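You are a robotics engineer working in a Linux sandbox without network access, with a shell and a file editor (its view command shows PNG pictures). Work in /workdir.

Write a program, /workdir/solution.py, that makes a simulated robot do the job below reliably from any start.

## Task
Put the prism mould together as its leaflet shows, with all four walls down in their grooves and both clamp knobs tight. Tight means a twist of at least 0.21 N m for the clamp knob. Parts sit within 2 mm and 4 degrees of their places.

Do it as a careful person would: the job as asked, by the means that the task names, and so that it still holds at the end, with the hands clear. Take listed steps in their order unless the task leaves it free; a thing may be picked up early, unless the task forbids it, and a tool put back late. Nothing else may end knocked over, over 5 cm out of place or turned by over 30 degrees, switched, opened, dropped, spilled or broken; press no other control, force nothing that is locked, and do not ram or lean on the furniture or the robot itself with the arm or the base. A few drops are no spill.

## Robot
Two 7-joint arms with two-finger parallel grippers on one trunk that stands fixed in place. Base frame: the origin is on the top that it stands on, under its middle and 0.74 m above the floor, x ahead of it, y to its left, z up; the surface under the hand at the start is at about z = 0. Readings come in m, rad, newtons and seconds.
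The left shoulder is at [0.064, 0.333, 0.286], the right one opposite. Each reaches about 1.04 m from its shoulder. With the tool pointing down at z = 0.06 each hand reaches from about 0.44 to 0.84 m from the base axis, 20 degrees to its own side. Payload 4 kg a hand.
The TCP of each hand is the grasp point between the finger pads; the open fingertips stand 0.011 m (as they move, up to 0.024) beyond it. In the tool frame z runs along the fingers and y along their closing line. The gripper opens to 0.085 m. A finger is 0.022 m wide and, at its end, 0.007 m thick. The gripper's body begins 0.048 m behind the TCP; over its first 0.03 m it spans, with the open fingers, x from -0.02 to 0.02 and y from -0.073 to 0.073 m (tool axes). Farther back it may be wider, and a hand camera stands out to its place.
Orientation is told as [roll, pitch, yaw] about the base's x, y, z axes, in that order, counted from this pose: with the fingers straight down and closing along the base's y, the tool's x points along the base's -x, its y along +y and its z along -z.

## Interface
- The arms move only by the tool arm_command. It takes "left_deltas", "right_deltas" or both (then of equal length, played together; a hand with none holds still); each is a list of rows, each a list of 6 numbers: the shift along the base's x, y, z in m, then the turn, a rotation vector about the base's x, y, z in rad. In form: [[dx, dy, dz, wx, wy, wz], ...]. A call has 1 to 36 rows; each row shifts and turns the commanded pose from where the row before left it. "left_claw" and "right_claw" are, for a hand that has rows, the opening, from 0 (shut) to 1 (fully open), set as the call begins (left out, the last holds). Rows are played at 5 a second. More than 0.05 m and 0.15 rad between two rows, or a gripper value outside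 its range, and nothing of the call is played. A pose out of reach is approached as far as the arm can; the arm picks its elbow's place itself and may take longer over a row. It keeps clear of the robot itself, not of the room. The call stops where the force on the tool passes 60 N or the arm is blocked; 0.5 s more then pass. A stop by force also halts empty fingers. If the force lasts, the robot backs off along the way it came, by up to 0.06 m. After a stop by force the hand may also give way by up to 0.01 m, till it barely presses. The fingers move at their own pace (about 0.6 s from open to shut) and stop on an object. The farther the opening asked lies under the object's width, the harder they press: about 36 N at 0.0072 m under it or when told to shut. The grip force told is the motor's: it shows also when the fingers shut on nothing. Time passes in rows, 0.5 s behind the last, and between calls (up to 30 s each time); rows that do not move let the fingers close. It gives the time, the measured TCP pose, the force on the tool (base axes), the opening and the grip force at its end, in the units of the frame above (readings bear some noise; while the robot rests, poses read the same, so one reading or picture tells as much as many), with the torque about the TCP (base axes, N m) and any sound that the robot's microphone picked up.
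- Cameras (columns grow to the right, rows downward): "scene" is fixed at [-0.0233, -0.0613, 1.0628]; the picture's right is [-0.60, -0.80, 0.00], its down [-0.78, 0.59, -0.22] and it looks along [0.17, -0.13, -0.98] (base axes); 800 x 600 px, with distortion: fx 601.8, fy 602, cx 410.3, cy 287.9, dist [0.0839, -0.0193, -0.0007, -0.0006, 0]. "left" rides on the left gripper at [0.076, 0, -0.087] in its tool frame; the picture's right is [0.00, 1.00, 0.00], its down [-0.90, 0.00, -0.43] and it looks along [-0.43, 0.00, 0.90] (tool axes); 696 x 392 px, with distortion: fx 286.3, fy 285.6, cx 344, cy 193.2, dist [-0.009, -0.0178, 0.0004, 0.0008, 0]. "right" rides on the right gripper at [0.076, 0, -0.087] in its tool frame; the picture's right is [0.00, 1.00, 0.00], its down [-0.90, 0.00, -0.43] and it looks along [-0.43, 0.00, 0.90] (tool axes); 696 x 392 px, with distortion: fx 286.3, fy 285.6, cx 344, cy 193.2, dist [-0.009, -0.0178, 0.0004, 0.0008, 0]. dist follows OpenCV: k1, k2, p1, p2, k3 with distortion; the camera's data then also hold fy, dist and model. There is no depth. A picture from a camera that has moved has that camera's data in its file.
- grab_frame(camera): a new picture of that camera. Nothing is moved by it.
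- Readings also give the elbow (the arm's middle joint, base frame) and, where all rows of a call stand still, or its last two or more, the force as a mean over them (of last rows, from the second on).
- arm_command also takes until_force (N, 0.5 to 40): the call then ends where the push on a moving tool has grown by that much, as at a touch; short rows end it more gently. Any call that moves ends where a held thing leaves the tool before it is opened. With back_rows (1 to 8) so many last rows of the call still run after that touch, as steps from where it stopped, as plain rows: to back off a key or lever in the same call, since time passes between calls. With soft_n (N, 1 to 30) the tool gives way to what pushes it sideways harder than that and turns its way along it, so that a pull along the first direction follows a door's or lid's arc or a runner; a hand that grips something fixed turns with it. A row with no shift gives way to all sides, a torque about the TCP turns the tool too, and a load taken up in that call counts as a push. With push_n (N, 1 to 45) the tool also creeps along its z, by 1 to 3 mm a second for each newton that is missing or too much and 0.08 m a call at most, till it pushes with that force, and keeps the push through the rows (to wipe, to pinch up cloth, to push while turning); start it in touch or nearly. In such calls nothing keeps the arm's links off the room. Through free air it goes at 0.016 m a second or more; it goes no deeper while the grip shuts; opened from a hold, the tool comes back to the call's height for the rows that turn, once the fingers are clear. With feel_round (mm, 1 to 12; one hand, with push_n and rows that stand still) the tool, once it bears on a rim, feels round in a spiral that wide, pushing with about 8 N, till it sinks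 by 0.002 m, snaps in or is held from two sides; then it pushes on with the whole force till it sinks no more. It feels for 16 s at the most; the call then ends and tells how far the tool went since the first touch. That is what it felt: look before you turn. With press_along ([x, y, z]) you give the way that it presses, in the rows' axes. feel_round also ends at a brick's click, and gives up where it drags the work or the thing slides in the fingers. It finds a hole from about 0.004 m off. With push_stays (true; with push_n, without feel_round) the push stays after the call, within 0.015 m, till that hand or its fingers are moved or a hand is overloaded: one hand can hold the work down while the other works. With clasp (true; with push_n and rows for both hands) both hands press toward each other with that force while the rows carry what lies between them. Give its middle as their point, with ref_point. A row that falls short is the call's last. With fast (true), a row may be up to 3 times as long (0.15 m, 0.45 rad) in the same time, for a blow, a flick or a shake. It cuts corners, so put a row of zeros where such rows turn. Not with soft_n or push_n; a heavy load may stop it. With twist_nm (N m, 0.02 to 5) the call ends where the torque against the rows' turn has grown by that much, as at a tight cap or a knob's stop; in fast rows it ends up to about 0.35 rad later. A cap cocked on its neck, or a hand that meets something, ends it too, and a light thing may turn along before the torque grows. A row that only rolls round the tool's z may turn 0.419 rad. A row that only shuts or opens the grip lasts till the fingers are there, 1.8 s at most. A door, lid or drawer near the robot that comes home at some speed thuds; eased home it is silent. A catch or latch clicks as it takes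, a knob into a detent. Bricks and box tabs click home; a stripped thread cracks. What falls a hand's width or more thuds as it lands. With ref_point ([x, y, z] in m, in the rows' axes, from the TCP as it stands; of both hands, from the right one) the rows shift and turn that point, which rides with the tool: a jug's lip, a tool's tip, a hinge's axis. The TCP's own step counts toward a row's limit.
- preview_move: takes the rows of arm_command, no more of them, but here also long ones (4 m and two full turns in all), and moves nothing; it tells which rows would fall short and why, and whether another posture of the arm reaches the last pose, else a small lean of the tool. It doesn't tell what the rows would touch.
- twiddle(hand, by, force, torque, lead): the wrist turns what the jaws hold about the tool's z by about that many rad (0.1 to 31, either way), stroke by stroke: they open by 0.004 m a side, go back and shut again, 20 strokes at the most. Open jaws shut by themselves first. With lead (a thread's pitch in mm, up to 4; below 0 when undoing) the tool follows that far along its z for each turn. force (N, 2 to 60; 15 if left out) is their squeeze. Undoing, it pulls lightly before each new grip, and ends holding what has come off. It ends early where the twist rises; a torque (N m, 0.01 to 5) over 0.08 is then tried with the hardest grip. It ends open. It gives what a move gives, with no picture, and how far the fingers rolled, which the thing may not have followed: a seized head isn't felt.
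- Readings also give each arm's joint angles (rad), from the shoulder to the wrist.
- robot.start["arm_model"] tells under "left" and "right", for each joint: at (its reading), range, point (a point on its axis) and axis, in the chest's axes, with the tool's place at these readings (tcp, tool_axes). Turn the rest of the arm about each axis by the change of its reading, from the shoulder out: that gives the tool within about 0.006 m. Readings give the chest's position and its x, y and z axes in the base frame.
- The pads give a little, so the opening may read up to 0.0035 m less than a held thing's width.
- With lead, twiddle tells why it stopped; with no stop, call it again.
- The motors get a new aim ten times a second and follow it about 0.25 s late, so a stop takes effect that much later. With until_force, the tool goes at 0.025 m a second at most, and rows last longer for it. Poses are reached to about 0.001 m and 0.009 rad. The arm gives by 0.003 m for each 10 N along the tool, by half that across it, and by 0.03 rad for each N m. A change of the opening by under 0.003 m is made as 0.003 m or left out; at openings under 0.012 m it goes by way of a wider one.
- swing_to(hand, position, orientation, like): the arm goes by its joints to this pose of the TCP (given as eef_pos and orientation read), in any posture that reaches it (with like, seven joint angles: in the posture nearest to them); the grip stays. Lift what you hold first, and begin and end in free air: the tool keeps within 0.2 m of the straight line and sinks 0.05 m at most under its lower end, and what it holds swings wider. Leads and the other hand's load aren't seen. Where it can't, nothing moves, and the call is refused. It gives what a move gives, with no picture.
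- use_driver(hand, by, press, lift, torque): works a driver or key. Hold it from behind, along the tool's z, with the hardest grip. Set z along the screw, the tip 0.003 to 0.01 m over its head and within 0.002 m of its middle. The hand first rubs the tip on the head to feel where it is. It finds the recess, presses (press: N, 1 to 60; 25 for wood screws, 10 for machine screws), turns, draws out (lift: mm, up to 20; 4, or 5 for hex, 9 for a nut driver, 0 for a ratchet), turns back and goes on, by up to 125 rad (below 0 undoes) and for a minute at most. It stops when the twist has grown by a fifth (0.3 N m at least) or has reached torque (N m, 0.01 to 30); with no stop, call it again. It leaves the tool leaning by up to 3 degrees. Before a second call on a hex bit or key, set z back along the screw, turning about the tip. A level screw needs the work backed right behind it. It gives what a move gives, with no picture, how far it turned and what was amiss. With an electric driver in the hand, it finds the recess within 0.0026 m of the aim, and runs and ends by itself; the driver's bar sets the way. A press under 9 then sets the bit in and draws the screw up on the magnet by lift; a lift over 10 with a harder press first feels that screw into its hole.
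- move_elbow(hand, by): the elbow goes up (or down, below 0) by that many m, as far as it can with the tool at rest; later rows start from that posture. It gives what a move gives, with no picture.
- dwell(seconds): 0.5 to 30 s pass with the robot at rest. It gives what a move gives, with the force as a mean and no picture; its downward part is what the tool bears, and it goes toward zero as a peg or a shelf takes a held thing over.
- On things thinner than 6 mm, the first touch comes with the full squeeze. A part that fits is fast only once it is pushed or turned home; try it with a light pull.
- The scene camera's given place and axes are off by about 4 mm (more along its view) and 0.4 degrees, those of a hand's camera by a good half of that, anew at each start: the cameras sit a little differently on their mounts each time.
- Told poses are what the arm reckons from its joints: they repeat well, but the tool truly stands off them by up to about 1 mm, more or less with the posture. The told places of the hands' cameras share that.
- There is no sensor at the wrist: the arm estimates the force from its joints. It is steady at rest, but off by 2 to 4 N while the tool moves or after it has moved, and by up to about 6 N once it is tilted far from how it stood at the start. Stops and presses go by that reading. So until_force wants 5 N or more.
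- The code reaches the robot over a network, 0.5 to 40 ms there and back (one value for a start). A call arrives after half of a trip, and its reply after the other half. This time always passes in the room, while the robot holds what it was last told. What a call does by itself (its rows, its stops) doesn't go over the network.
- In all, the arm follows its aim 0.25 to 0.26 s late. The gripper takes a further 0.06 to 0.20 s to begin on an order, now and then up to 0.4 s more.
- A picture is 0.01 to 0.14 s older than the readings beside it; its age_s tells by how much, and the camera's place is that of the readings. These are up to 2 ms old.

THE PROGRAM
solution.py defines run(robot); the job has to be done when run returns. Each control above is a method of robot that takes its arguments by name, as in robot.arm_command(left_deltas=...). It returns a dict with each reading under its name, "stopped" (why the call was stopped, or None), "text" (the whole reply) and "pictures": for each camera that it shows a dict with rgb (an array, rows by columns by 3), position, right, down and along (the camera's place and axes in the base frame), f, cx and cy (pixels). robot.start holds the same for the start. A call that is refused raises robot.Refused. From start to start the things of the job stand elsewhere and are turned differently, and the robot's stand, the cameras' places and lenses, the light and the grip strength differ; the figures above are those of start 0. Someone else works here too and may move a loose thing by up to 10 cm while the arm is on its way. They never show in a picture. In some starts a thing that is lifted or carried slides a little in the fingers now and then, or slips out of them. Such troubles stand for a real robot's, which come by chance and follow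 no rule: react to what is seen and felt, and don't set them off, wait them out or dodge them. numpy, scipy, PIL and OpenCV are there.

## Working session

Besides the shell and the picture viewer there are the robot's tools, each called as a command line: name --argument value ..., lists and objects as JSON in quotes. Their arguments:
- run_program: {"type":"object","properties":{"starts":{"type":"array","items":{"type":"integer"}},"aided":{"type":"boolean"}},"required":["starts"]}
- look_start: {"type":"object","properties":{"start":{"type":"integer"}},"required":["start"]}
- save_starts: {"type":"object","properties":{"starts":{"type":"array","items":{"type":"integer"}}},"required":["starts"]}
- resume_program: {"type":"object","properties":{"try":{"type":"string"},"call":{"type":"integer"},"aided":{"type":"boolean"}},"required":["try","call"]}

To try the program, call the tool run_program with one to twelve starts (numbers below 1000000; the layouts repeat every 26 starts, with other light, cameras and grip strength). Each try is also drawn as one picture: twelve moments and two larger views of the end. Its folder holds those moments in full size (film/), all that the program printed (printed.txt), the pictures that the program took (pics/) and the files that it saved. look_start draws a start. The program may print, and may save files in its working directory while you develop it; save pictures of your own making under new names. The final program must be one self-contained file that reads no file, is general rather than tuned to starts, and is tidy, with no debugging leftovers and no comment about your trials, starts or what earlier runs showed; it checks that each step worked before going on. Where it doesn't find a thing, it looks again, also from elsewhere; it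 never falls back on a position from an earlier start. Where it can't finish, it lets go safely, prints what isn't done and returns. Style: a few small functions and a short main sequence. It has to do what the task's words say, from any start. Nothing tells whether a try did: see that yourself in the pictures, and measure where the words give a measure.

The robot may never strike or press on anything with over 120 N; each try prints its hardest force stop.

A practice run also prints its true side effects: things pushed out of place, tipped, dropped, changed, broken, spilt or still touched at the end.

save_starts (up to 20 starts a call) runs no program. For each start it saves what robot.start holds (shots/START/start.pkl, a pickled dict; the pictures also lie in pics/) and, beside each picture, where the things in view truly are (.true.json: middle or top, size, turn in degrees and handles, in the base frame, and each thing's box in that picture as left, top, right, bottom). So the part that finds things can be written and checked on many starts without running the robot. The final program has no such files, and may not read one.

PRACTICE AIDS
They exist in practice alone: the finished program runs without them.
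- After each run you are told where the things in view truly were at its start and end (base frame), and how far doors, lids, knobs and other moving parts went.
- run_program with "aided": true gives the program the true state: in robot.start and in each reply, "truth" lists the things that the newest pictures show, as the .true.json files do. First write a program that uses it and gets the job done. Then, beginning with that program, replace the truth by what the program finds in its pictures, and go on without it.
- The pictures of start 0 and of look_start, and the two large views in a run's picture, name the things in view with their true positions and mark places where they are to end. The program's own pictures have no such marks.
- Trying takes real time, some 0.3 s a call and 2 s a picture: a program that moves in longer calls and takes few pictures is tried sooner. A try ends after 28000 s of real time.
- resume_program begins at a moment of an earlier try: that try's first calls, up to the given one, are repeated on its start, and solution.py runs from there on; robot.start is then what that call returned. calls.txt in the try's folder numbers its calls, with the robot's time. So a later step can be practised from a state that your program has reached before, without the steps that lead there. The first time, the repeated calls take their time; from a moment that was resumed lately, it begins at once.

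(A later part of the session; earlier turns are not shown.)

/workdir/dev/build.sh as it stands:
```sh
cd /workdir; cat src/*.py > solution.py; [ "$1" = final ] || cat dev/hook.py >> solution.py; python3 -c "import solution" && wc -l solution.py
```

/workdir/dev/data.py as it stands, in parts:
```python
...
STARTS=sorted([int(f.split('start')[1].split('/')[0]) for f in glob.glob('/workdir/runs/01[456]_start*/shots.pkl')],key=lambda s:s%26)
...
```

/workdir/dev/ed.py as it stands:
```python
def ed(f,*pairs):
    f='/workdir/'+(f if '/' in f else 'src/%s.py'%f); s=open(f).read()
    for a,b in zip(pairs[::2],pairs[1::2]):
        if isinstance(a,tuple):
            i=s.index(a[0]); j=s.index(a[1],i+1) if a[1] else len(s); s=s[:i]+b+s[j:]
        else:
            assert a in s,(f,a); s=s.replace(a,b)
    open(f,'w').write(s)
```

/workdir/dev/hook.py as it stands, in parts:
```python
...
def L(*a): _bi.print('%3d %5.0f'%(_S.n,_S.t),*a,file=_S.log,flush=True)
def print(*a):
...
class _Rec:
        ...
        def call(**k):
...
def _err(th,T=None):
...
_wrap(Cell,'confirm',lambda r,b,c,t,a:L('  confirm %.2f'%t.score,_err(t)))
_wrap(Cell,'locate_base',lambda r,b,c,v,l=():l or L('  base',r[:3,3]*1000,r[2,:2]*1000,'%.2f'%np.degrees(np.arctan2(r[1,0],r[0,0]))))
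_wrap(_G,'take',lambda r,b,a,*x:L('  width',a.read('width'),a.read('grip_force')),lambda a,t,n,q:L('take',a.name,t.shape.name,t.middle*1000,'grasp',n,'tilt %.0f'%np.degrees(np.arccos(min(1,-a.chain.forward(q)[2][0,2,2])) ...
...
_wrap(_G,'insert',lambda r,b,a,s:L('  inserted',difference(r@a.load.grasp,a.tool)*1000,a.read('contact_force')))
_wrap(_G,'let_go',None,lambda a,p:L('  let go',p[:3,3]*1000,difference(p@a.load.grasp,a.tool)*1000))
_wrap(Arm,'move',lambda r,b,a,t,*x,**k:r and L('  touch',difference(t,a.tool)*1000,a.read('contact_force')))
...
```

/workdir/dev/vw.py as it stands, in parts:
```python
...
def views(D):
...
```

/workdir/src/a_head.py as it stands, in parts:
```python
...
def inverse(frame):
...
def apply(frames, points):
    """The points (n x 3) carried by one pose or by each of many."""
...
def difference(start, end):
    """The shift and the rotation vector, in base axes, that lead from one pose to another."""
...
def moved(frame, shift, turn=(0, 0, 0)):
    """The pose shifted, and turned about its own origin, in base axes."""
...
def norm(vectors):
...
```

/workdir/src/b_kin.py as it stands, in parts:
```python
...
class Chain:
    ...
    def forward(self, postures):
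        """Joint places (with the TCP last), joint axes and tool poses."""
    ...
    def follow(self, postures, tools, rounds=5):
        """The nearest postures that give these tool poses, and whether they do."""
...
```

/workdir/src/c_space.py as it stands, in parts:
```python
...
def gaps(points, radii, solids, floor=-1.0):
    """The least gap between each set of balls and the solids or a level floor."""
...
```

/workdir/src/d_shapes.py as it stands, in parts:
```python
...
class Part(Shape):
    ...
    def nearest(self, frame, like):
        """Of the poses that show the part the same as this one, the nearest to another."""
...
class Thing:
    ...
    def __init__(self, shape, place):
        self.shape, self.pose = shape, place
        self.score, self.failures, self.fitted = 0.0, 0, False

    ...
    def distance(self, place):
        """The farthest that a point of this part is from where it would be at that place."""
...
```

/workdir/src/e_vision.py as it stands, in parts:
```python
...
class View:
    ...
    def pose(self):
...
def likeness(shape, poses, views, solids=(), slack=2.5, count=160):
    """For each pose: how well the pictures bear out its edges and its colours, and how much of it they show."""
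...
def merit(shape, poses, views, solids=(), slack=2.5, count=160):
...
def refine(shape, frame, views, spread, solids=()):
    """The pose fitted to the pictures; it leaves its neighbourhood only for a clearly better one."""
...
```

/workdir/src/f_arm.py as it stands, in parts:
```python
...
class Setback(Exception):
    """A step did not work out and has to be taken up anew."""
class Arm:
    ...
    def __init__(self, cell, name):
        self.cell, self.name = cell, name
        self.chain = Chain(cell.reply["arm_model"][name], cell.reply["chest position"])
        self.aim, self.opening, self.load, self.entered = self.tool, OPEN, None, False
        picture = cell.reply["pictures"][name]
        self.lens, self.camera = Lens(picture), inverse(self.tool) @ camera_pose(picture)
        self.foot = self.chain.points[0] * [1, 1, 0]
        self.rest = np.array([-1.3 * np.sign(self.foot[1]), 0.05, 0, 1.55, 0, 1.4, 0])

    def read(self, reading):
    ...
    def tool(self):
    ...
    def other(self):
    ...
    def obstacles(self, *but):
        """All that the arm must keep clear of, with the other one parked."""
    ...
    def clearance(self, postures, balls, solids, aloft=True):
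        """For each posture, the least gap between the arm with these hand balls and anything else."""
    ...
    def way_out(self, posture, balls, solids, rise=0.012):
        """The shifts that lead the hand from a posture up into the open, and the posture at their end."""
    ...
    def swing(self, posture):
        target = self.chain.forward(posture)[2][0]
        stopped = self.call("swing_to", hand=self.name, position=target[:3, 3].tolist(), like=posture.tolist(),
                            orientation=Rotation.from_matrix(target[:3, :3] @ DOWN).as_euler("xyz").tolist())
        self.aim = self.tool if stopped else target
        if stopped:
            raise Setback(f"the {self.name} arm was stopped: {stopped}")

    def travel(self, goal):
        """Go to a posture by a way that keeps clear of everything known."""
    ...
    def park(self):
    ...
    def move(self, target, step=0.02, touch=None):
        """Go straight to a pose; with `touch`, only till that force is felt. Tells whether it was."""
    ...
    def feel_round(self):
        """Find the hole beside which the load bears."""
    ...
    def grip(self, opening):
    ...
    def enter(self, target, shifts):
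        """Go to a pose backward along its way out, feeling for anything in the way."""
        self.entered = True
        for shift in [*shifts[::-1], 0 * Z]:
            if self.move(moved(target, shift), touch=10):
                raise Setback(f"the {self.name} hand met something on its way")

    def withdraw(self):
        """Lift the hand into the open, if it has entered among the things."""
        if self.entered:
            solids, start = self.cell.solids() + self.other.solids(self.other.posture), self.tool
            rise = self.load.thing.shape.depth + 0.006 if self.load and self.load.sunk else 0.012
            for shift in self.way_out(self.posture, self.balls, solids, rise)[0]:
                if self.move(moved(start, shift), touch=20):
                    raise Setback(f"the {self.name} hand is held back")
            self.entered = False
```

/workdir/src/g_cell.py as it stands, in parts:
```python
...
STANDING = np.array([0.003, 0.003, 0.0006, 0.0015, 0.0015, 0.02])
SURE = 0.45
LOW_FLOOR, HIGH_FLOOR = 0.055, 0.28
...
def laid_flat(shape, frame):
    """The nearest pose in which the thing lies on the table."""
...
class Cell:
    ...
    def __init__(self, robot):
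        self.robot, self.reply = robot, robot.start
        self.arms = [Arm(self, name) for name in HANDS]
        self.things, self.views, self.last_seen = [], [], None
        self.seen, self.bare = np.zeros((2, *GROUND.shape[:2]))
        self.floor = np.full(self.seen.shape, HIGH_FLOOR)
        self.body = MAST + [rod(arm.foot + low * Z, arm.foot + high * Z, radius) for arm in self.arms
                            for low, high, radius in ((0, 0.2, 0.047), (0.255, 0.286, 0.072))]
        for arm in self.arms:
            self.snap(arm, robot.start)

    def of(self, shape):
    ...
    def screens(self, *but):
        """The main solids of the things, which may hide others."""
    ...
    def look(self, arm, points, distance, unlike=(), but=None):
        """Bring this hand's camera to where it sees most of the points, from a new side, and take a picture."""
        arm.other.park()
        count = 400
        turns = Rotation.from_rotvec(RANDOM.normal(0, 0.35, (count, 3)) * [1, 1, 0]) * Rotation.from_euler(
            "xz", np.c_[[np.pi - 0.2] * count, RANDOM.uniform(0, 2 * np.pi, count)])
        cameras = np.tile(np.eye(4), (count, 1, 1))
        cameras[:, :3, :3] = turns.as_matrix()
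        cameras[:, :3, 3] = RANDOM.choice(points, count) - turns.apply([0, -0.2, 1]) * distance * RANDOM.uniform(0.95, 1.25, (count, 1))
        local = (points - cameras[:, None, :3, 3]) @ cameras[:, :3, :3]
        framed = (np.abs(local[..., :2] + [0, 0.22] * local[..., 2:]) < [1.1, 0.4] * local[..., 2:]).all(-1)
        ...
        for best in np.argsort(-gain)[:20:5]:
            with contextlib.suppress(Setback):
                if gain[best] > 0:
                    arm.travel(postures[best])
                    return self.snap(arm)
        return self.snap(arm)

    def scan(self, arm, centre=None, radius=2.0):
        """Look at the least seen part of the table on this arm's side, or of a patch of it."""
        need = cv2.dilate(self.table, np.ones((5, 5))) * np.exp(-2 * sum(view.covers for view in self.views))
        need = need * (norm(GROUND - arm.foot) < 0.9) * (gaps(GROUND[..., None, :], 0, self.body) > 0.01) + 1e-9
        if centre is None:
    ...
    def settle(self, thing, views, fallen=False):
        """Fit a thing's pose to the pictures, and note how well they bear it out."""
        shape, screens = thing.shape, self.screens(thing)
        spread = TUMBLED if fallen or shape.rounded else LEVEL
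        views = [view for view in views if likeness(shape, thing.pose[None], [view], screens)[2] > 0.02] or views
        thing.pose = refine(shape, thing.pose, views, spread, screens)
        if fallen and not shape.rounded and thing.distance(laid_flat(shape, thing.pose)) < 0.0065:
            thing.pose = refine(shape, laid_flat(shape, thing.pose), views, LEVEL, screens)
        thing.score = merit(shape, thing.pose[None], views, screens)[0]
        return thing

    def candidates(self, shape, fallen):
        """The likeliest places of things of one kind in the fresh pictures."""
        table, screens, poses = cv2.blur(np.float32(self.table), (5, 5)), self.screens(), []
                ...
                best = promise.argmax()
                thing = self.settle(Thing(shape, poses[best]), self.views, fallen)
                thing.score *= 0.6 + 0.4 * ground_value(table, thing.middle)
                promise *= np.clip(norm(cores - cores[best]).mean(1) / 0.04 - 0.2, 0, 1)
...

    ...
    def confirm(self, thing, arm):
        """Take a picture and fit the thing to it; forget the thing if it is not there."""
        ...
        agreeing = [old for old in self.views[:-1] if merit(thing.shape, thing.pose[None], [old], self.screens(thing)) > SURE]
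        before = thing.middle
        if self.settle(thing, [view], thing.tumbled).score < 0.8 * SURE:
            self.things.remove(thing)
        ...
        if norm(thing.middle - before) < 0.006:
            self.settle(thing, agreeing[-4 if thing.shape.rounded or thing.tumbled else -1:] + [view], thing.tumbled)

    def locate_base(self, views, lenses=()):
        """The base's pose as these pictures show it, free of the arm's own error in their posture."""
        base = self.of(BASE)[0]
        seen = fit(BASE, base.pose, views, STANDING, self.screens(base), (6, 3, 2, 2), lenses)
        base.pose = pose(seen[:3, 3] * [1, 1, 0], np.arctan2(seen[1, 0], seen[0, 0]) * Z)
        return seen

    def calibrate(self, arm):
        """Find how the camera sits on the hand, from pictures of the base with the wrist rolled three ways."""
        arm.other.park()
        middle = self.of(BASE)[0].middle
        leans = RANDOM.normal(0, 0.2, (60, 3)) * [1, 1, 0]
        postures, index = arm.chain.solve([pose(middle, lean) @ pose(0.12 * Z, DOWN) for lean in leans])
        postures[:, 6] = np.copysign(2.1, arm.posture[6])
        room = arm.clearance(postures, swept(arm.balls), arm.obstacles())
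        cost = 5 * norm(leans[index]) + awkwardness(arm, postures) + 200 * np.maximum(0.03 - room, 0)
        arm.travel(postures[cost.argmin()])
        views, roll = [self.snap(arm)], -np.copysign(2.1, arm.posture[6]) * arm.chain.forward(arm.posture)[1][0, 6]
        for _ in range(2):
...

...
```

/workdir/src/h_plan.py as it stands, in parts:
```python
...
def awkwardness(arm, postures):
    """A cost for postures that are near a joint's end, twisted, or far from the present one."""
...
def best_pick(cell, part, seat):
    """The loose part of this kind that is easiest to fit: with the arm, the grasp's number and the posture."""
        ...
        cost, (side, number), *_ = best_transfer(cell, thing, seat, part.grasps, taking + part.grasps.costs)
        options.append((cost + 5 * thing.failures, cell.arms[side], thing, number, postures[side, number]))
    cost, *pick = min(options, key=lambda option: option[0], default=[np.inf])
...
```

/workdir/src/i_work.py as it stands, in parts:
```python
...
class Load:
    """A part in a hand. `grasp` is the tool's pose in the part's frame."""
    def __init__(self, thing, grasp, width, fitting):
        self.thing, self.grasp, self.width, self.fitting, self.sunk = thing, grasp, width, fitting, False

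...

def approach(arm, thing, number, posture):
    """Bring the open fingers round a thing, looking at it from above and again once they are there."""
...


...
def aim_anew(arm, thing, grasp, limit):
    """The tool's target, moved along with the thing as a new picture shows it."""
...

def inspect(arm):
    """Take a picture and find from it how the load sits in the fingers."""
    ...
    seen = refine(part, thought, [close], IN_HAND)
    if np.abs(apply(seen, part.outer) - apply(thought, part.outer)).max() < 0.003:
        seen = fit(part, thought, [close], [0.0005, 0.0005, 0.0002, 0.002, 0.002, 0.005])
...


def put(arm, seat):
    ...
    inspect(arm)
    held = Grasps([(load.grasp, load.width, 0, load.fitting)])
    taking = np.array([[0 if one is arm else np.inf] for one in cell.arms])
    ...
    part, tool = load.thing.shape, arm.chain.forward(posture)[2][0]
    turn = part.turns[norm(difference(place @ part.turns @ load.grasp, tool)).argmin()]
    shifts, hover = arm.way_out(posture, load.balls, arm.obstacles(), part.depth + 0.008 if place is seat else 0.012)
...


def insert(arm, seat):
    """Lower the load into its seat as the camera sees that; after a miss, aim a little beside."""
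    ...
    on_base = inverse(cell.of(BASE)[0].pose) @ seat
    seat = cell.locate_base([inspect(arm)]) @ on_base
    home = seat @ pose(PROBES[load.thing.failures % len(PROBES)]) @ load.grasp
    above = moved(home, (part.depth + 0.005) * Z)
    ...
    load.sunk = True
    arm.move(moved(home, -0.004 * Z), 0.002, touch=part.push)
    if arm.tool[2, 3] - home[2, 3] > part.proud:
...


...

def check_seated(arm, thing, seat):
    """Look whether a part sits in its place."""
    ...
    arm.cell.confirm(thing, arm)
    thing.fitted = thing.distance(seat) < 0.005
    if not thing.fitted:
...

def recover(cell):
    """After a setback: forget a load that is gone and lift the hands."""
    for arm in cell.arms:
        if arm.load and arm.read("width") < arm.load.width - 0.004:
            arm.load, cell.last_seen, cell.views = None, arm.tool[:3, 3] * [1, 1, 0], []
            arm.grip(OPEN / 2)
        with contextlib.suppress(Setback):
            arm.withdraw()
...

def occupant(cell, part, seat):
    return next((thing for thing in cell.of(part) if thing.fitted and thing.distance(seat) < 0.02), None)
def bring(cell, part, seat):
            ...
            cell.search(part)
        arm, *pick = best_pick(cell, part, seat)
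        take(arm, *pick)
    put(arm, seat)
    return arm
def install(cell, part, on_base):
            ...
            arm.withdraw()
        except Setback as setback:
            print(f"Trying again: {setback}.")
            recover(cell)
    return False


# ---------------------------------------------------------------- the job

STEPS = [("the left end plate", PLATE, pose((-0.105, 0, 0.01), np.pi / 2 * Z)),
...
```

```bash
cd /workdir/dev && python3 - <<'E'
from ed import ed
ed('f_arm','''        self.entered = True
''','','self.aim, self.opening, self.load, self.entered = self.tool, OPEN, None, False','self.aim, self.opening, self.load = self.tool, OPEN, None',
('    def withdraw(',None),'''    def withdraw(self):
        """Lift the hand into the open, unless it is there."""
        solids, start = self.cell.solids() + self.other.solids(self.other.posture), self.aim
        if self.clearance(self.posture, self.balls, solids) < 0.008:
            rise = self.load.thing.shape.depth + 0.006 if self.load and self.load.sunk else 0.012
            for shift in self.way_out(self.posture, self.balls, solids, rise)[0]:
                if self.move(moved(start, shift), touch=20):
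                    raise Setback(f"the {self.name} hand is held back")
        if self.load:
            self.load.sunk = False
''',
'''        self.aim = self.tool if stopped else target
        if stopped or np.any(np.abs(difference(self.aim, self.tool)) > np.repeat([0.005, 0.04], 3)):
            raise''','''        self.aim = self.tool if stopped else target
        if stopped or np.any(np.abs(difference(self.aim, self.tool)) > np.repeat([0.006, 0.05], 3)):
            raise''')
ed('g_cell',
('        spread = TUMBLED if fallen or','    def candidates'),'''        views = [view for view in views if likeness(shape, thing.pose[None], [view], screens)[2] > 0.02] or views
        thing.pose = flat = refine(shape, thing.pose, views, TUMBLED if fallen else LEVEL, screens)
        if fallen and thing.distance(laid_flat(shape, thing.pose)) < 0.008:
            flat = refine(shape, laid_flat(shape, thing.pose), views, LEVEL, screens)
        scores = merit(shape, np.array([thing.pose, flat]), views, screens)
        thing.pose, thing.score = (flat, scores[1]) if scores[1] > scores[0] - 0.06 else (thing.pose, scores[0])
        return thing

''','self.views, fallen)\n                thing.score','self.views, fallen or shape.rounded)\n                thing.score',
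'''        if self.settle(thing, [view], thing.tumbled).score < 0.8 * SURE:''','''        before, fallen = thing.middle, thing.tumbled or thing.shape.rounded
        if self.settle(thing, [view], fallen).score < 0.8 * SURE:''','''        before = thing.middle
''','',
'agreeing[-4 if thing.shape.rounded or thing.tumbled else -1:] + [view], thing.tumbled)','agreeing[-4 if fallen else -1:] + [view], fallen)',
('    def locate_base','    def calibrate'),'''    def locate_base(self, views, lenses=()):
        """Fit the base, and with it the fitted parts, to these pictures; a small change is believed only in part."""
        base = self.of(BASE)[0]
        seen = fit(BASE, base.pose, views, STANDING, self.screens(base), (6, 3, 2, 2), lenses)
        if not lenses and np.abs(apply(seen - base.pose, BASE.body)).max() < 0.003:
            seen = fit(BASE, base.pose, views, UNMOVED, self.screens(base))
        seen = pose(seen[:3, 3] * [1, 1, 0], np.arctan2(seen[1, 0], seen[0, 0]) * Z) @ inverse(base.pose)
        for thing in self.things:
            if thing.fitted or thing is base:
                thing.pose = seen @ thing.pose

    def on_base(self, thing):
        return gaps(apply(thing.pose, thing.shape.core) * [1, 1, 0], 0.005, self.of(BASE)[0].solids[:1]) < 0

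''',
'SURE = 0.45','UNMOVED = np.array([1.2e-4, 1.2e-4, 2e-4, 0.001, 0.001, 0.001])\nSURE = 0.45',
'''        for arm in self.arms:
            arm.move(moved(arm.aim, (HIGH_FLOOR + 0.08 - arm.aim[2, 3]) * Z), 0.04)
''','')
ed('h_plan','''awkwardness(arm, postures)
        cost[''','''awkwardness(arm, postures)
        cost += RANDOM.uniform(0, 1.5 * thing.failures, len(grasps.tools))[numbers]
        cost[''','cost + 5 * thing.failures,','cost + 5 * thing.failures - 80 * cell.on_base(thing),')
ed('i_work',
('def approach','def inspect'),'''def aim_anew(arm, thing, number, limit):
    """The tool's target, moved along with the thing as a new picture shows it."""
    before, grasps = thing.pose, thing.shape.grasps
    arm.cell.confirm(thing, arm)
    thing.pose = thing.shape.nearest(thing.pose, before)
    target = thing.pose @ grasps.tools[number]
    posture, reached = arm.chain.follow(arm.posture, target, 12)
    if (norm(difference(before @ grasps.tools[number], target) * np.repeat([1, 0.03], 3)) > limit
            or not reached or arm.clearance(posture, grasps.hands[number], arm.obstacles(thing), False) < -0.001):
        raise Setback(f"the {thing.shape.name} lies otherwise than was thought")
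    return target


def approach(arm, thing, number, posture):
    """Bring the open fingers round a thing, looking at it from above and again once they are there."""
    grasps = thing.shape.grasps
    thing.pose = thing.shape.nearest(thing.pose, arm.chain.forward(posture)[2][0] @ inverse(grasps.tools[number]))
    shifts, hover = arm.way_out(posture, grasps.hands[number], arm.obstacles())
    arm.other.park()
    arm.grip(grasps.widths[number] + JAW_PLAY)
    arm.travel(hover)
    arm.enter(aim_anew(arm, thing, number, 0.015), shifts)
    arm.move(aim_anew(arm, thing, number, 0.006))


def take(arm, thing, number, posture):
    """Grasp a thing and lift it."""
    approach(arm, thing, number, posture)
    cell, grasps = arm.cell, thing.shape.grasps
    width = grasps.widths[number]
    load = Load(thing, inverse(thing.pose) @ arm.tool, width, grasps.fitting[number])
    arm.grip(width - 0.01)
    cell.views = []
    if abs(arm.read("width") - width) > 0.003:
        arm.grip(width + JAW_PLAY)
        raise Setback(f"the fingers did not shut on the {thing.shape.name}")
    cell.things.remove(thing)
    arm.load, load.sunk = load, cell.on_base(thing)
    arm.withdraw()


''',
'.max() < 0.003:','.max() < 0.0025:',
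'load.fitting)])','load.fitting)], 0.002)',
('    turn = part.turns[norm','def insert'),'''    aimed = part.nearest(place, tool @ inverse(load.grasp))
    rise = part.depth + 0.008 if place is seat else 0.012
    shifts, hover = arm.way_out(posture, load.balls, arm.obstacles(), rise)
    arm.travel(hover)
    inspect(arm)
    arm.enter(moved(aimed @ load.grasp, rise * Z), np.subtract(shifts, rise * Z))
    if place is seat:
        let_go(arm, insert(arm, aimed), True)
    else:
        set_down(arm)


''',
('    seat = cell.locate_base(','    home ='),'''    cell.locate_base([cell.views[-1], inspect(arm)])
    seat = cell.of(BASE)[0].pose @ on_base
''',
'PROBES[load.thing.failures % len(PROBES)]','PROBES[load.misses]',
'self.fitting, self.sunk = thing, grasp, width, fitting, False','self.fitting = thing, grasp, width, fitting\n        self.sunk, self.misses = False, 0',
('    arm.move(moved(home, -0.004 * Z)','def check_seated'),'''    arm.move(moved(home, -0.008 * Z), 0.002, touch=part.push)
    if arm.tool[2, 3] - home[2, 3] > part.proud and part is not WALL:
        arm.feel_round()
        arm.move(moved(arm.aim, (home[2, 3] - 0.008 - arm.aim[2, 3]) * Z), 0.002, touch=part.push)
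    if arm.tool[2, 3] - home[2, 3] > part.proud + 0.002 * (part is KNOB):
        load.misses += 1
        load.fitting = load.misses < len(PROBES)
        raise Setback(f"the {part.name} did not go in")
    return seat


def let_go(arm, place, fitted=False):
    """Open the fingers, leaving the load at this place."""
    thing = arm.load.thing
    arm.grip(arm.load.width + JAW_PLAY)
    thing.pose, thing.fitted = place, fitted
    arm.load, arm.cell.views = None, []
    arm.cell.things.append(thing)


def set_down(arm):
    """Lower the load until it bears on something, and let it go."""
    load = arm.load
    height = apply(arm.aim @ inverse(load.grasp), load.thing.shape.outer)[:, 2].min()
    arm.move(moved(arm.aim, -(height + 0.006) * Z), 0.0015, touch=6)
    let_go(arm, arm.tool @ inverse(load.grasp))


def tighten(arm, knob):
    """Screw a knob down its stud until it is tight, and make sure by a second try that it turns no more."""
    knob.fitted = False
    for _ in range(8):
        arm.move(moved(arm.aim, (knob.pose - arm.aim @ pose(0.013 * Z))[:3, 3] * [1, 1, 0]))
        stopped = arm.call("twiddle", hand=arm.name, by=31, lead=PITCH_MM, torque=TIGHT)
        arm.aim, arm.opening = arm.tool, float(arm.read("width"))
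        knob.fitted = "torque asked for" in stopped and arm.cell.reply["fingers rolled"] < 0.5
        if knob.fitted or "hold nothing" in stopped:
            break
    arm.grip(KNOB.grasps.widths[0] + JAW_PLAY)
    if not knob.fitted:
        raise Setback("the clamp knob did not get tight")


''',
'thing.distance(seat) < 0.005','thing.distance(seat) < 0.007',
('        with contextlib.suppress(Setback):\n            arm.withdraw()','def occupant'),'''        with contextlib.suppress(Setback):
            try:
                arm.withdraw()
            except Setback:
                if arm.load:
                    set_down(arm)
                arm.withdraw()


''',
'''        arm, *pick = best_pick(cell, part, seat)
        take(arm, *pick)
    put(arm, seat)''','''        arm, thing, *grasp = best_pick(cell, part, seat)
        thing.failures += 1
        take(arm, thing, *grasp)
    else:
        arm.load.thing.failures += 1
    put(arm, seat)''',
'''        for arm in cell.arms:
            arm.park()
    except Setback as setback:
        print(f"Stopping: {setback}.")
''','''    except Setback as setback:
        print(f"Stopping: {setback}.")
    for arm in cell.arms * 2:
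        with contextlib.suppress(Setback):
            if arm.load:
                set_down(arm)
            arm.park()
''')
ed('dev/hook.py',"l or L('  base',r[:3,3]*1000,r[2,:2]*1000,'%.2f'%np.degrees(np.arctan2(r[1,0],r[0,0]))))","l or L('  base %.2f'%merit(BASE,c.of(BASE)[0].pose[None],v,c.screens(c.of(BASE)[0]))[0],_err(c.of(BASE)[0])))\n_wrap(Arm,'feel_round',lambda r,b,a:L('  feel',difference(b,a.tool)*1000),lambda a:a.tool)",
"lambda a,p:L('  let go'","lambda a,p,*x:L('  let go'")
E
cd ..; sed -i 's/\.failures/.attempts/g' src/*.py; sh dev/build.sh; cd dev; (OMP_NUM_THREADS=1 python3 t10.py 0 > o0.txt 2>&1 &) ; OMP_NUM_THREADS=1 timeout 570 python3 t10.py 1 > o1.txt 2>&1; cat o0.txt o1.txt | cut -c1-220
```

```text
1412 solution.py
0 11 low 0.62 [] []
28 12 low 0.62 [] []
30 13 low 0.68 [] []
32 14 low 0.59 [] []
34 12 low 0.63 [] []
36 13 low 0.57 [] []
38 13 low 0.59 [] []
40 12 low 0.67 [] []
42 12 low 0.65 [] [('knob', [0.04, -0.14], 0.5)]
44 12 low 0.47 [] []
46 13 low 0.65 [] []
1 12 low 0.60 ['false block 0.74 [-0.   -0.15  0.01] 9.000'] []
29 14 low 0.59 [] []
31 12 low 0.50 [] []
7 14 low 0.60 [] []
35 12 low 0.66 [] []
37 11 low 0.64 [] [('plate', [0.15, -0.15], 0.7), ('prism', [0.9, -0.35], 0.7)]
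13 11 low 0.48 [] []
41 13 low 0.57 [] []
43 11 low 0.59 [] []
45 12 low 0.54 [] []
47 12 low 0.63 [] []
49 11 low 0.67 [] []
```

```bash
cd /workdir/dev; sleep 20; tail -n 2 o0.txt o1.txt | cut -c1-220; python3 -c "
from data import *; print(STARTS)"
```

```text
==> o0.txt <==
48 11 low 0.61 [] [('wall', [0.86, -0.13], 0.1)]
51 13 low 0.59 [] []

==> o1.txt <==
47 12 low 0.63 [] []
49 11 low 0.67 [] []
[0, 1, 28, 29, 30, 31, 32, 7, 34, 35, 36, 37, 38, 13, 40, 41, 42, 43, 44, 45, 46, 47, 48, 49, 51]
```

run_program --starts '[2,9,20,23,55,58]' --aided true

```text
start 2: the program ran to its end; ended at 396 s after 223 calls; force stops 0; side effects: none; picture: runs/020_start2/film.png
truly, at the start (base frame, m): grooved end plate middle [0.262, -0.353, 0.02], turned -77.0 degrees; grooved end plate middle [0.176, -0.572, 0.02], turned -167.0 degrees; mould wall middle [0.295, 0.229, 0.02], turned -86.0 degrees; mould wall middle [0.353, 0.041, 0.02], turned -173.0 degrees; mould wall middle [0.425, 0.187, 0.02], turned -180.0 degrees; mould wall middle [0.461, 0.064, 0.02], turned -93.0 degrees; clamp knob middle [0.402, -0.56, 0.012], turned 34.0 degrees; clamp knob middle [0.454, -0.313, 0.012], turned 23.0 degrees; prism mould leaflet middle [0.591, -0.16, 0.133], turned -89.0 degrees; knob peg block middle [0.312, -0.519, 0.013], turned -114.0 degrees; mortar prism middle [0.65, 0.296, 0.02], turned -85.0 degrees; mortar prism middle [0.65, 0.358, 0.02], turned -92.0 degrees; prism mould base middle [0.305, -0.12, 0.014], turned -90.0 degrees
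truly, at the end (base frame, m): grooved end plate middle [0.305, -0.219, 0.03], turned -90.0 degrees; grooved end plate middle [0.305, -0.02, 0.03], turned 90.0 degrees; mould wall middle [0.271, 0.228, 0.005], turned -88.0 degrees; mould wall middle [0.381, -0.12, 0.03], turned -90.0 degrees; mould wall middle [0.281, -0.12, 0.03], turned 90.0 degrees; mould wall middle [0.33, -0.12, 0.03], turned -90.0 degrees; clamp knob middle [0.402, -0.56, 0.012], turned 34.0 degrees; clamp knob middle [0.454, -0.313, 0.012], turned 23.0 degrees; prism mould base middle [0.305, -0.12, 0.014], turned -90.0 degrees
Not done: wall 4, the left knob, the right knob. t=395 setbacks=14

start 9: the program ran to its end; ended at 1026 s after 497 calls; force stops 0; side effects: none; picture: runs/020_start9/film.png
truly, at the start (base frame, m): grooved end plate middle [0.335, -0.457, 0.02], turned 74.0 degrees; grooved end plate middle [0.295, -0.745, 0.02], turned -124.0 degrees; mould wall middle [0.305, 0.016, 0.02], turned -77.0 degrees; mould wall middle [0.077, -0.117, 0.02], turned 90.0 degrees; mould wall middle [0.196, 0.081, 0.02], turned -59.0 degrees; mould wall middle [0.4, 0.041, 0.02], turned -78.0 degrees; clamp knob middle [0.179, -0.598, 0.012], turned -127.0 degrees; clamp knob middle [0.429, -0.373, 0.012], turned -77.0 degrees; prism mould leaflet middle [0.598, -0.191, 0.133], turned -90.0 degrees; knob peg block middle [0.305, -0.61, 0.013], turned -90.0 degrees; prism mould base middle [0.305, -0.22, 0.014], turned -90.0 degrees; mortar prism middle [0.65, 0.196, 0.02], turned -85.0 degrees; mortar prism middle [0.65, 0.258, 0.02], turned -92.0 degrees
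truly, at the end (base frame, m): grooved end plate middle [0.305, -0.12, 0.03], turned 90.0 degrees; grooved end plate middle [0.305, -0.319, 0.03], turned -90.0 degrees; mould wall middle [0.23, -0.22, 0.03], turned -90.0 degrees; mould wall middle [0.33, -0.219, 0.03], turned -90.0 degrees; mould wall middle [0.28, -0.22, 0.03], turned -90.0 degrees; mould wall middle [0.38, -0.22, 0.03], turned -90.0 degrees; clamp knob middle [0.411, -0.021, 0.012], turned 125.0 degrees; clamp knob middle [0.305, -0.115, 0.047], turned -84.0 degrees
Not done: the left knob, the right knob. t=1025 setbacks=20

start 20: the program ran to its end; ended at 1224 s after 554 calls; force stops 0; side effects: none; picture: runs/020_start20/film.png
truly, at the start (base frame, m): grooved end plate middle [0.383, -0.464, 0.02], turned 80.0 degrees; grooved end plate middle [0.222, -0.699, 0.02], turned -89.0 degrees; mould wall middle [0.214, 0.063, 0.02], turned -140.0 degrees; mould wall middle [0.464, -0.074, 0.02], turned -89.0 degrees; mould wall middle [0.418, 0.022, 0.02], turned -97.0 degrees; mould wall middle [0.096, -0.116, 0.02], turned 38.0 degrees; clamp knob middle [0.2, -0.513, 0.012], turned -125.0 degrees; clamp knob middle [0.443, -0.312, 0.012], turned 45.0 degrees; prism mould base middle [0.305, -0.22, 0.014], turned -90.0 degrees; prism mould leaflet middle [0.599, -0.332, 0.133], turned -87.0 degrees; knob peg block middle [0.305, -0.61, 0.013], turned -90.0 degrees; mortar prism middle [0.65, 0.196, 0.02], turned -85.0 degrees
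truly, at the end (base frame, m): grooved end plate middle [0.305, -0.12, 0.03], turned 90.0 degrees; grooved end plate middle [0.305, -0.32, 0.03], turned -90.0 degrees; mould wall middle [0.28, -0.221, 0.03], turned -90.0 degrees; mould wall middle [0.38, -0.22, 0.03], turned -90.0 degrees; mould wall middle [0.33, -0.22, 0.03], turned -90.0 degrees; mould wall middle [0.23, -0.22, 0.03], turned 90.0 degrees; clamp knob middle [0.305, -0.115, 0.047], turned -126.0 degrees; clamp knob middle [0.197, -0.047, 0.012], turned -80.0 degrees
Not done: the left knob, the right knob. t=1224 setbacks=12

start 23: the program ran to its end; ended at 287 s after 165 calls; force stops 0; side effects: none; picture: runs/020_start23/film.png
truly, at the start (base frame, m): grooved end plate middle [0.356, -0.414, 0.02], turned 81.0 degrees; grooved end plate middle [0.388, -0.498, 0.02], turned 80.0 degrees; mould wall middle [0.063, -0.1, 0.02], turned -176.0 degrees; mould wall middle [0.174, 0.031, 0.02], turned -139.0 degrees; mould wall middle [0.3, 0.062, 0.02], turned -86.0 degrees; mould wall middle [0.371, 0.016, 0.02], turned -90.0 degrees; clamp knob middle [0.168, -0.654, 0.012], turned 178.0 degrees; clamp knob middle [0.305, -0.681, 0.012], turned -31.0 degrees; prism mould leaflet middle [0.605, -0.18, 0.133], turned -91.0 degrees; prism mould base middle [0.305, -0.22, 0.014], turned -90.0 degrees; knob peg block middle [0.305, -0.61, 0.013], turned -90.0 degrees; mortar prism middle [0.65, 0.196, 0.02], turned -85.0 degrees
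truly, at the end (base frame, m): grooved end plate middle [0.45, -0.343, 0.02], turned 150.0 degrees; grooved end plate middle [0.305, -0.12, 0.03], turned 90.0 degrees; mould wall middle [0.063, -0.1, 0.02], turned -176.0 degrees; mould wall middle [0.174, 0.031, 0.02], turned -139.0 degrees; mould wall middle [0.3, 0.062, 0.02], turned -86.0 degrees; mould wall middle [0.371, 0.016, 0.02], turned -90.0 degrees; clamp knob middle [0.168, -0.654, 0.012], turned 178.0 degrees; clamp knob middle [0.305, -0.681, 0.012], turned -31.0 degrees
Not done: the right end plate, wall 1, wall 2, wall 3, wall 4, the left knob, the right knob. t=287 setbacks=14

start 55: the program ran to its end; ended at 971 s after 396 calls; force stops 0; side effects: none; picture: runs/020_start55/film.png
truly, at the start (base frame, m): grooved end plate middle [0.253, -0.02, 0.02], turned 41.0 degrees; grooved end plate middle [0.061, 0.137, 0.02], turned -102.0 degrees; mould wall middle [0.263, 0.36, 0.02], turned -121.0 degrees; mould wall middle [0.494, 0.577, 0.02], turned -57.0 degrees; mould wall middle [0.489, 0.377, 0.02], turned -141.0 degrees; mould wall middle [0.329, 0.468, 0.02], turned 132.0 degrees; clamp knob middle [0.113, -0.137, 0.02], turned -164.0 degrees; clamp knob middle [0.186, -0.219, 0.012], turned -46.0 degrees; prism mould leaflet middle [0.605, 0.046, 0.133], turned -140.0 degrees; prism mould base middle [0.343, 0.194, 0.014], turned -135.0 degrees; knob peg block middle [0.152, -0.121, 0.013], turned -161.0 degrees
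truly, at the end (base frame, m): grooved end plate middle [0.414, 0.264, 0.03], turned 45.0 degrees; grooved end plate middle [0.272, 0.124, 0.03], turned -135.0 degrees; mould wall middle [0.29, 0.248, 0.03], turned -135.0 degrees; mould wall middle [0.395, 0.141, 0.03], turned 45.0 degrees; mould wall middle [0.36, 0.176, 0.03], turned -135.0 degrees; mould wall middle [0.325, 0.212, 0.03], turned 45.0 degrees; clamp knob middle [0.417, 0.269, 0.047], turned 46.0 degrees; clamp knob middle [0.186, -0.219, 0.012], turned -46.0 degrees; prism mould base middle [0.343, 0.194, 0.014], turned -135.0 degrees; prism mould leaflet middle [0.605, 0.046, 0.133], turned -140.0 degrees
Not done: the left knob, the right knob. t=971 setbacks=13

start 58: the program ran to its end; ended at 1851 s after 822 calls; force stops 0; side effects: none; picture: runs/020_start58/film.png
truly, at the start (base frame, m): grooved end plate middle [0.198, -0.393, 0.02], turned -90.0 degrees; grooved end plate middle [0.236, -0.503, 0.02], turned -72.0 degrees; mould wall middle [0.076, -0.146, 0.02], turned -166.0 degrees; mould wall middle [0.21, 0.028, 0.02], turned -111.0 degrees; mould wall middle [0.31, 0.108, 0.02], turned 84.0 degrees; mould wall middle [0.426, 0.051, 0.02], turned 83.0 degrees; clamp knob middle [0.362, -0.707, 0.012], turned -37.0 degrees; clamp knob middle [0.399, -0.687, 0.012], turned 54.0 degrees; knob peg block middle [0.312, -0.651, 0.013], turned -101.0 degrees; prism mould base middle [0.305, -0.22, 0.014], turned -90.0 degrees; prism mould leaflet middle [0.608, -0.195, 0.133], turned -94.0 degrees
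truly, at the end (base frame, m): grooved end plate middle [0.305, -0.32, 0.03], turned -90.0 degrees; grooved end plate middle [0.306, -0.12, 0.03], turned 90.0 degrees; mould wall middle [0.28, -0.22, 0.03], turned -90.0 degrees; mould wall middle [0.38, -0.22, 0.03], turned -90.0 degrees; mould wall middle [0.231, -0.219, 0.03], turned -90.0 degrees; mould wall middle [0.33, -0.221, 0.03], turned 90.0 degrees; clamp knob middle [0.249, -0.087, 0.018], turned -25.0 degrees; clamp knob middle [0.305, -0.115, 0.047], turned 13.0 degrees
Not done: the left knob, the right knob. t=1851 setbacks=16
```

```bash
cd /workdir; cat > dev/sb <<'E'
#!/bin/bash
for d in /workdir/runs/$1_start${2:-*}; do echo "== ${d##*/}"; grep -E '!!|Error' $d/log.txt | sed 's/  */ /g;s/!! //;s/Trying again: //;s/; the commanded.*//;s/the //g' | awk '{n=$1;$1="";$2="";if($0==p){c++}else{if(p)printf "%s%s%s |",pn,substr(p,2,90),(c>1?" x" c:"");p=$0;pn=n;c=1}}END{print pn substr(p,2,50)}'; done
E
chmod +x dev/sb; dev/sb 020; dev/lg 020_start55 268 330 | cut -c1-180
```

```text
== 020_start2
214 right arm was stopped: stopped in row 4 (right hand): held thing left tool |219 no wall can be reached. x13 |223 Not done: wall 4, left knob, right knob.
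== 020_start20
193 wall has shifted. |295 clamp knob does not sit in its place. |303 clamp knob is not where it was. x4 |511 right hand met something on its way. x6 |552 Not done: left knob, right knob.
== 020_start23
115 right arm refused a move: it found no way there; nothing moved. x14 |151 Not done: right end plate, wall 1, wall 2, wall 3
== 020_start55
286 clamp knob does not sit in its place. |301 left hand is held back. |308 clamp knob is not where it was. |394 no free way for right arm. x10 |396 Not done: left knob, right knob.
== 020_start58
152 wall lies otherwise than was thought. x2 |228 left arm refused a move: it found no way there; nothing moved. x3 |316 clamp knob is not where it was. x2 |453 right arm refused a move: it found no way there; nothing moved. |525 no free way for left arm. |640 clamp knob is not where it was. |775 right hand met something on its way. x6 |817 Not done: left knob, right knob.
== 020_start9
74 end plate is not where it was. |136 wall lies otherwise than was thought. x7 |345 clamp knob has shifted. x2 |381 clamp knob is not where it was. x2 |442 right hand met something on its way. x8 |497 Not done: left knob, right knob.
271 494 inspect [0.02 -0.18 0.01 0.17 -0.1 0.03] 0.0296 clamp knob at [418.1 268.6 65.7] yaw 44.7 tilt 0.1 | err [0.1 -0.4 -0.3] yaw 68.0 tilt 0
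271 494 base 0.40 base at [343. 194.3 5.1] yaw -135.2 tilt 0.0 | err [0. 0.3 -8.9] yaw -135.0 tilt 0
273 497 touch [-1. 0.13 15.86 2.96 0.36 -0.61] [1.9 -3.9 -0.5]
273 497 inserted [-1. 0.13 7.86 2.96 0.36 -0.61] [1.9 -3.9 -0.5]
273 497 let go [417.52 268.33 16. ] [-1. 0.13 7.86 2.96 0.36 -0.61]
276 561 twiddle 15.184 None [417.3 269.3 88.8] [0.005, -0.015, 1.311]
278 622 twiddle 12.566 None [417.2 268.2 87.4] [0.005, -0.012, 1.313]
280 688 twiddle 10.35 the twist at the wrist rose to the torque asked for [417.5 268.6 84.7] [-0.003, 0.011, -1.883]
282 700 twiddle 0.017 the twist at the wrist rose to the torque asked for [417. 267.3 83.9] [-0.003, 0.009, -1.93]
286 706 confirm 0.41 clamp knob at [414.8 266.5 47.8] yaw 65.2 tilt 9.6 | err [-2.2 -2.5 0.8] yaw 46.0 tilt 0
286 706 !! Trying again: the clamp knob does not sit in its place.
286 706 take left clamp knob [414.82 266.49 47.76] grasp 3 tilt 11 [0.05 0.56 0. 1.96 -0.19 0.78 -1.03]
293 720 confirm 0.62 clamp knob at [416.3 267.9 48.7] yaw 65.9 tilt 6.1 | err [-0.7 -1.1 1.7] yaw 46.0 tilt 0
298 727 confirm 0.58 clamp knob at [416.5 267. 47.1] yaw 67.3 tilt 4.3 | err [-0.5 -2. 0.1] yaw 46.0 tilt 0
301 731 touch [0.24 0.26 -16.03 1.81 -3.25 2.35] [1.2 1.6 -1.3]
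301 731 !! Trying again: the left hand is held back.
302 732 touch [0.24 0.26 -16.9 2.58 -1.41 4.13] [0.9 1.5 -1.3]
303 733 touch [0.24 0.26 22. 2.58 -1.41 4.13] [0.4 2. -1.1]
303 733 let go [416.46 264.73 16.34] [0. 0. -0. -0. 0. -0.]
304 734 take left clamp knob [417.29 266.73 47.26] grasp 2 tilt 2 [0.14 0.49 0. 2.09 -0.06 0.58 -1.26]
308 740 !! Trying again: the clamp knob is not where it was.
308 740 detect ['clamp knob'] 1 cpu 1.4
312 751 detect ['clamp knob'] 2 cpu 2.9
315 760 detect ['clamp knob'] 3 cpu 4.1
320 775 detect ['clamp knob'] 4 cpu 4.3
324 789 detect ['clamp knob'] 5 cpu 4.3
```

```bash
cd /workdir/dev; export OMP_NUM_THREADS=1; time python3 pics.py 020_start55:286,293 020_start20:193,295 020_start9:136,345
```

```text
real	3m3.050s
user	3m1.337s
sys	0m1.196s
```

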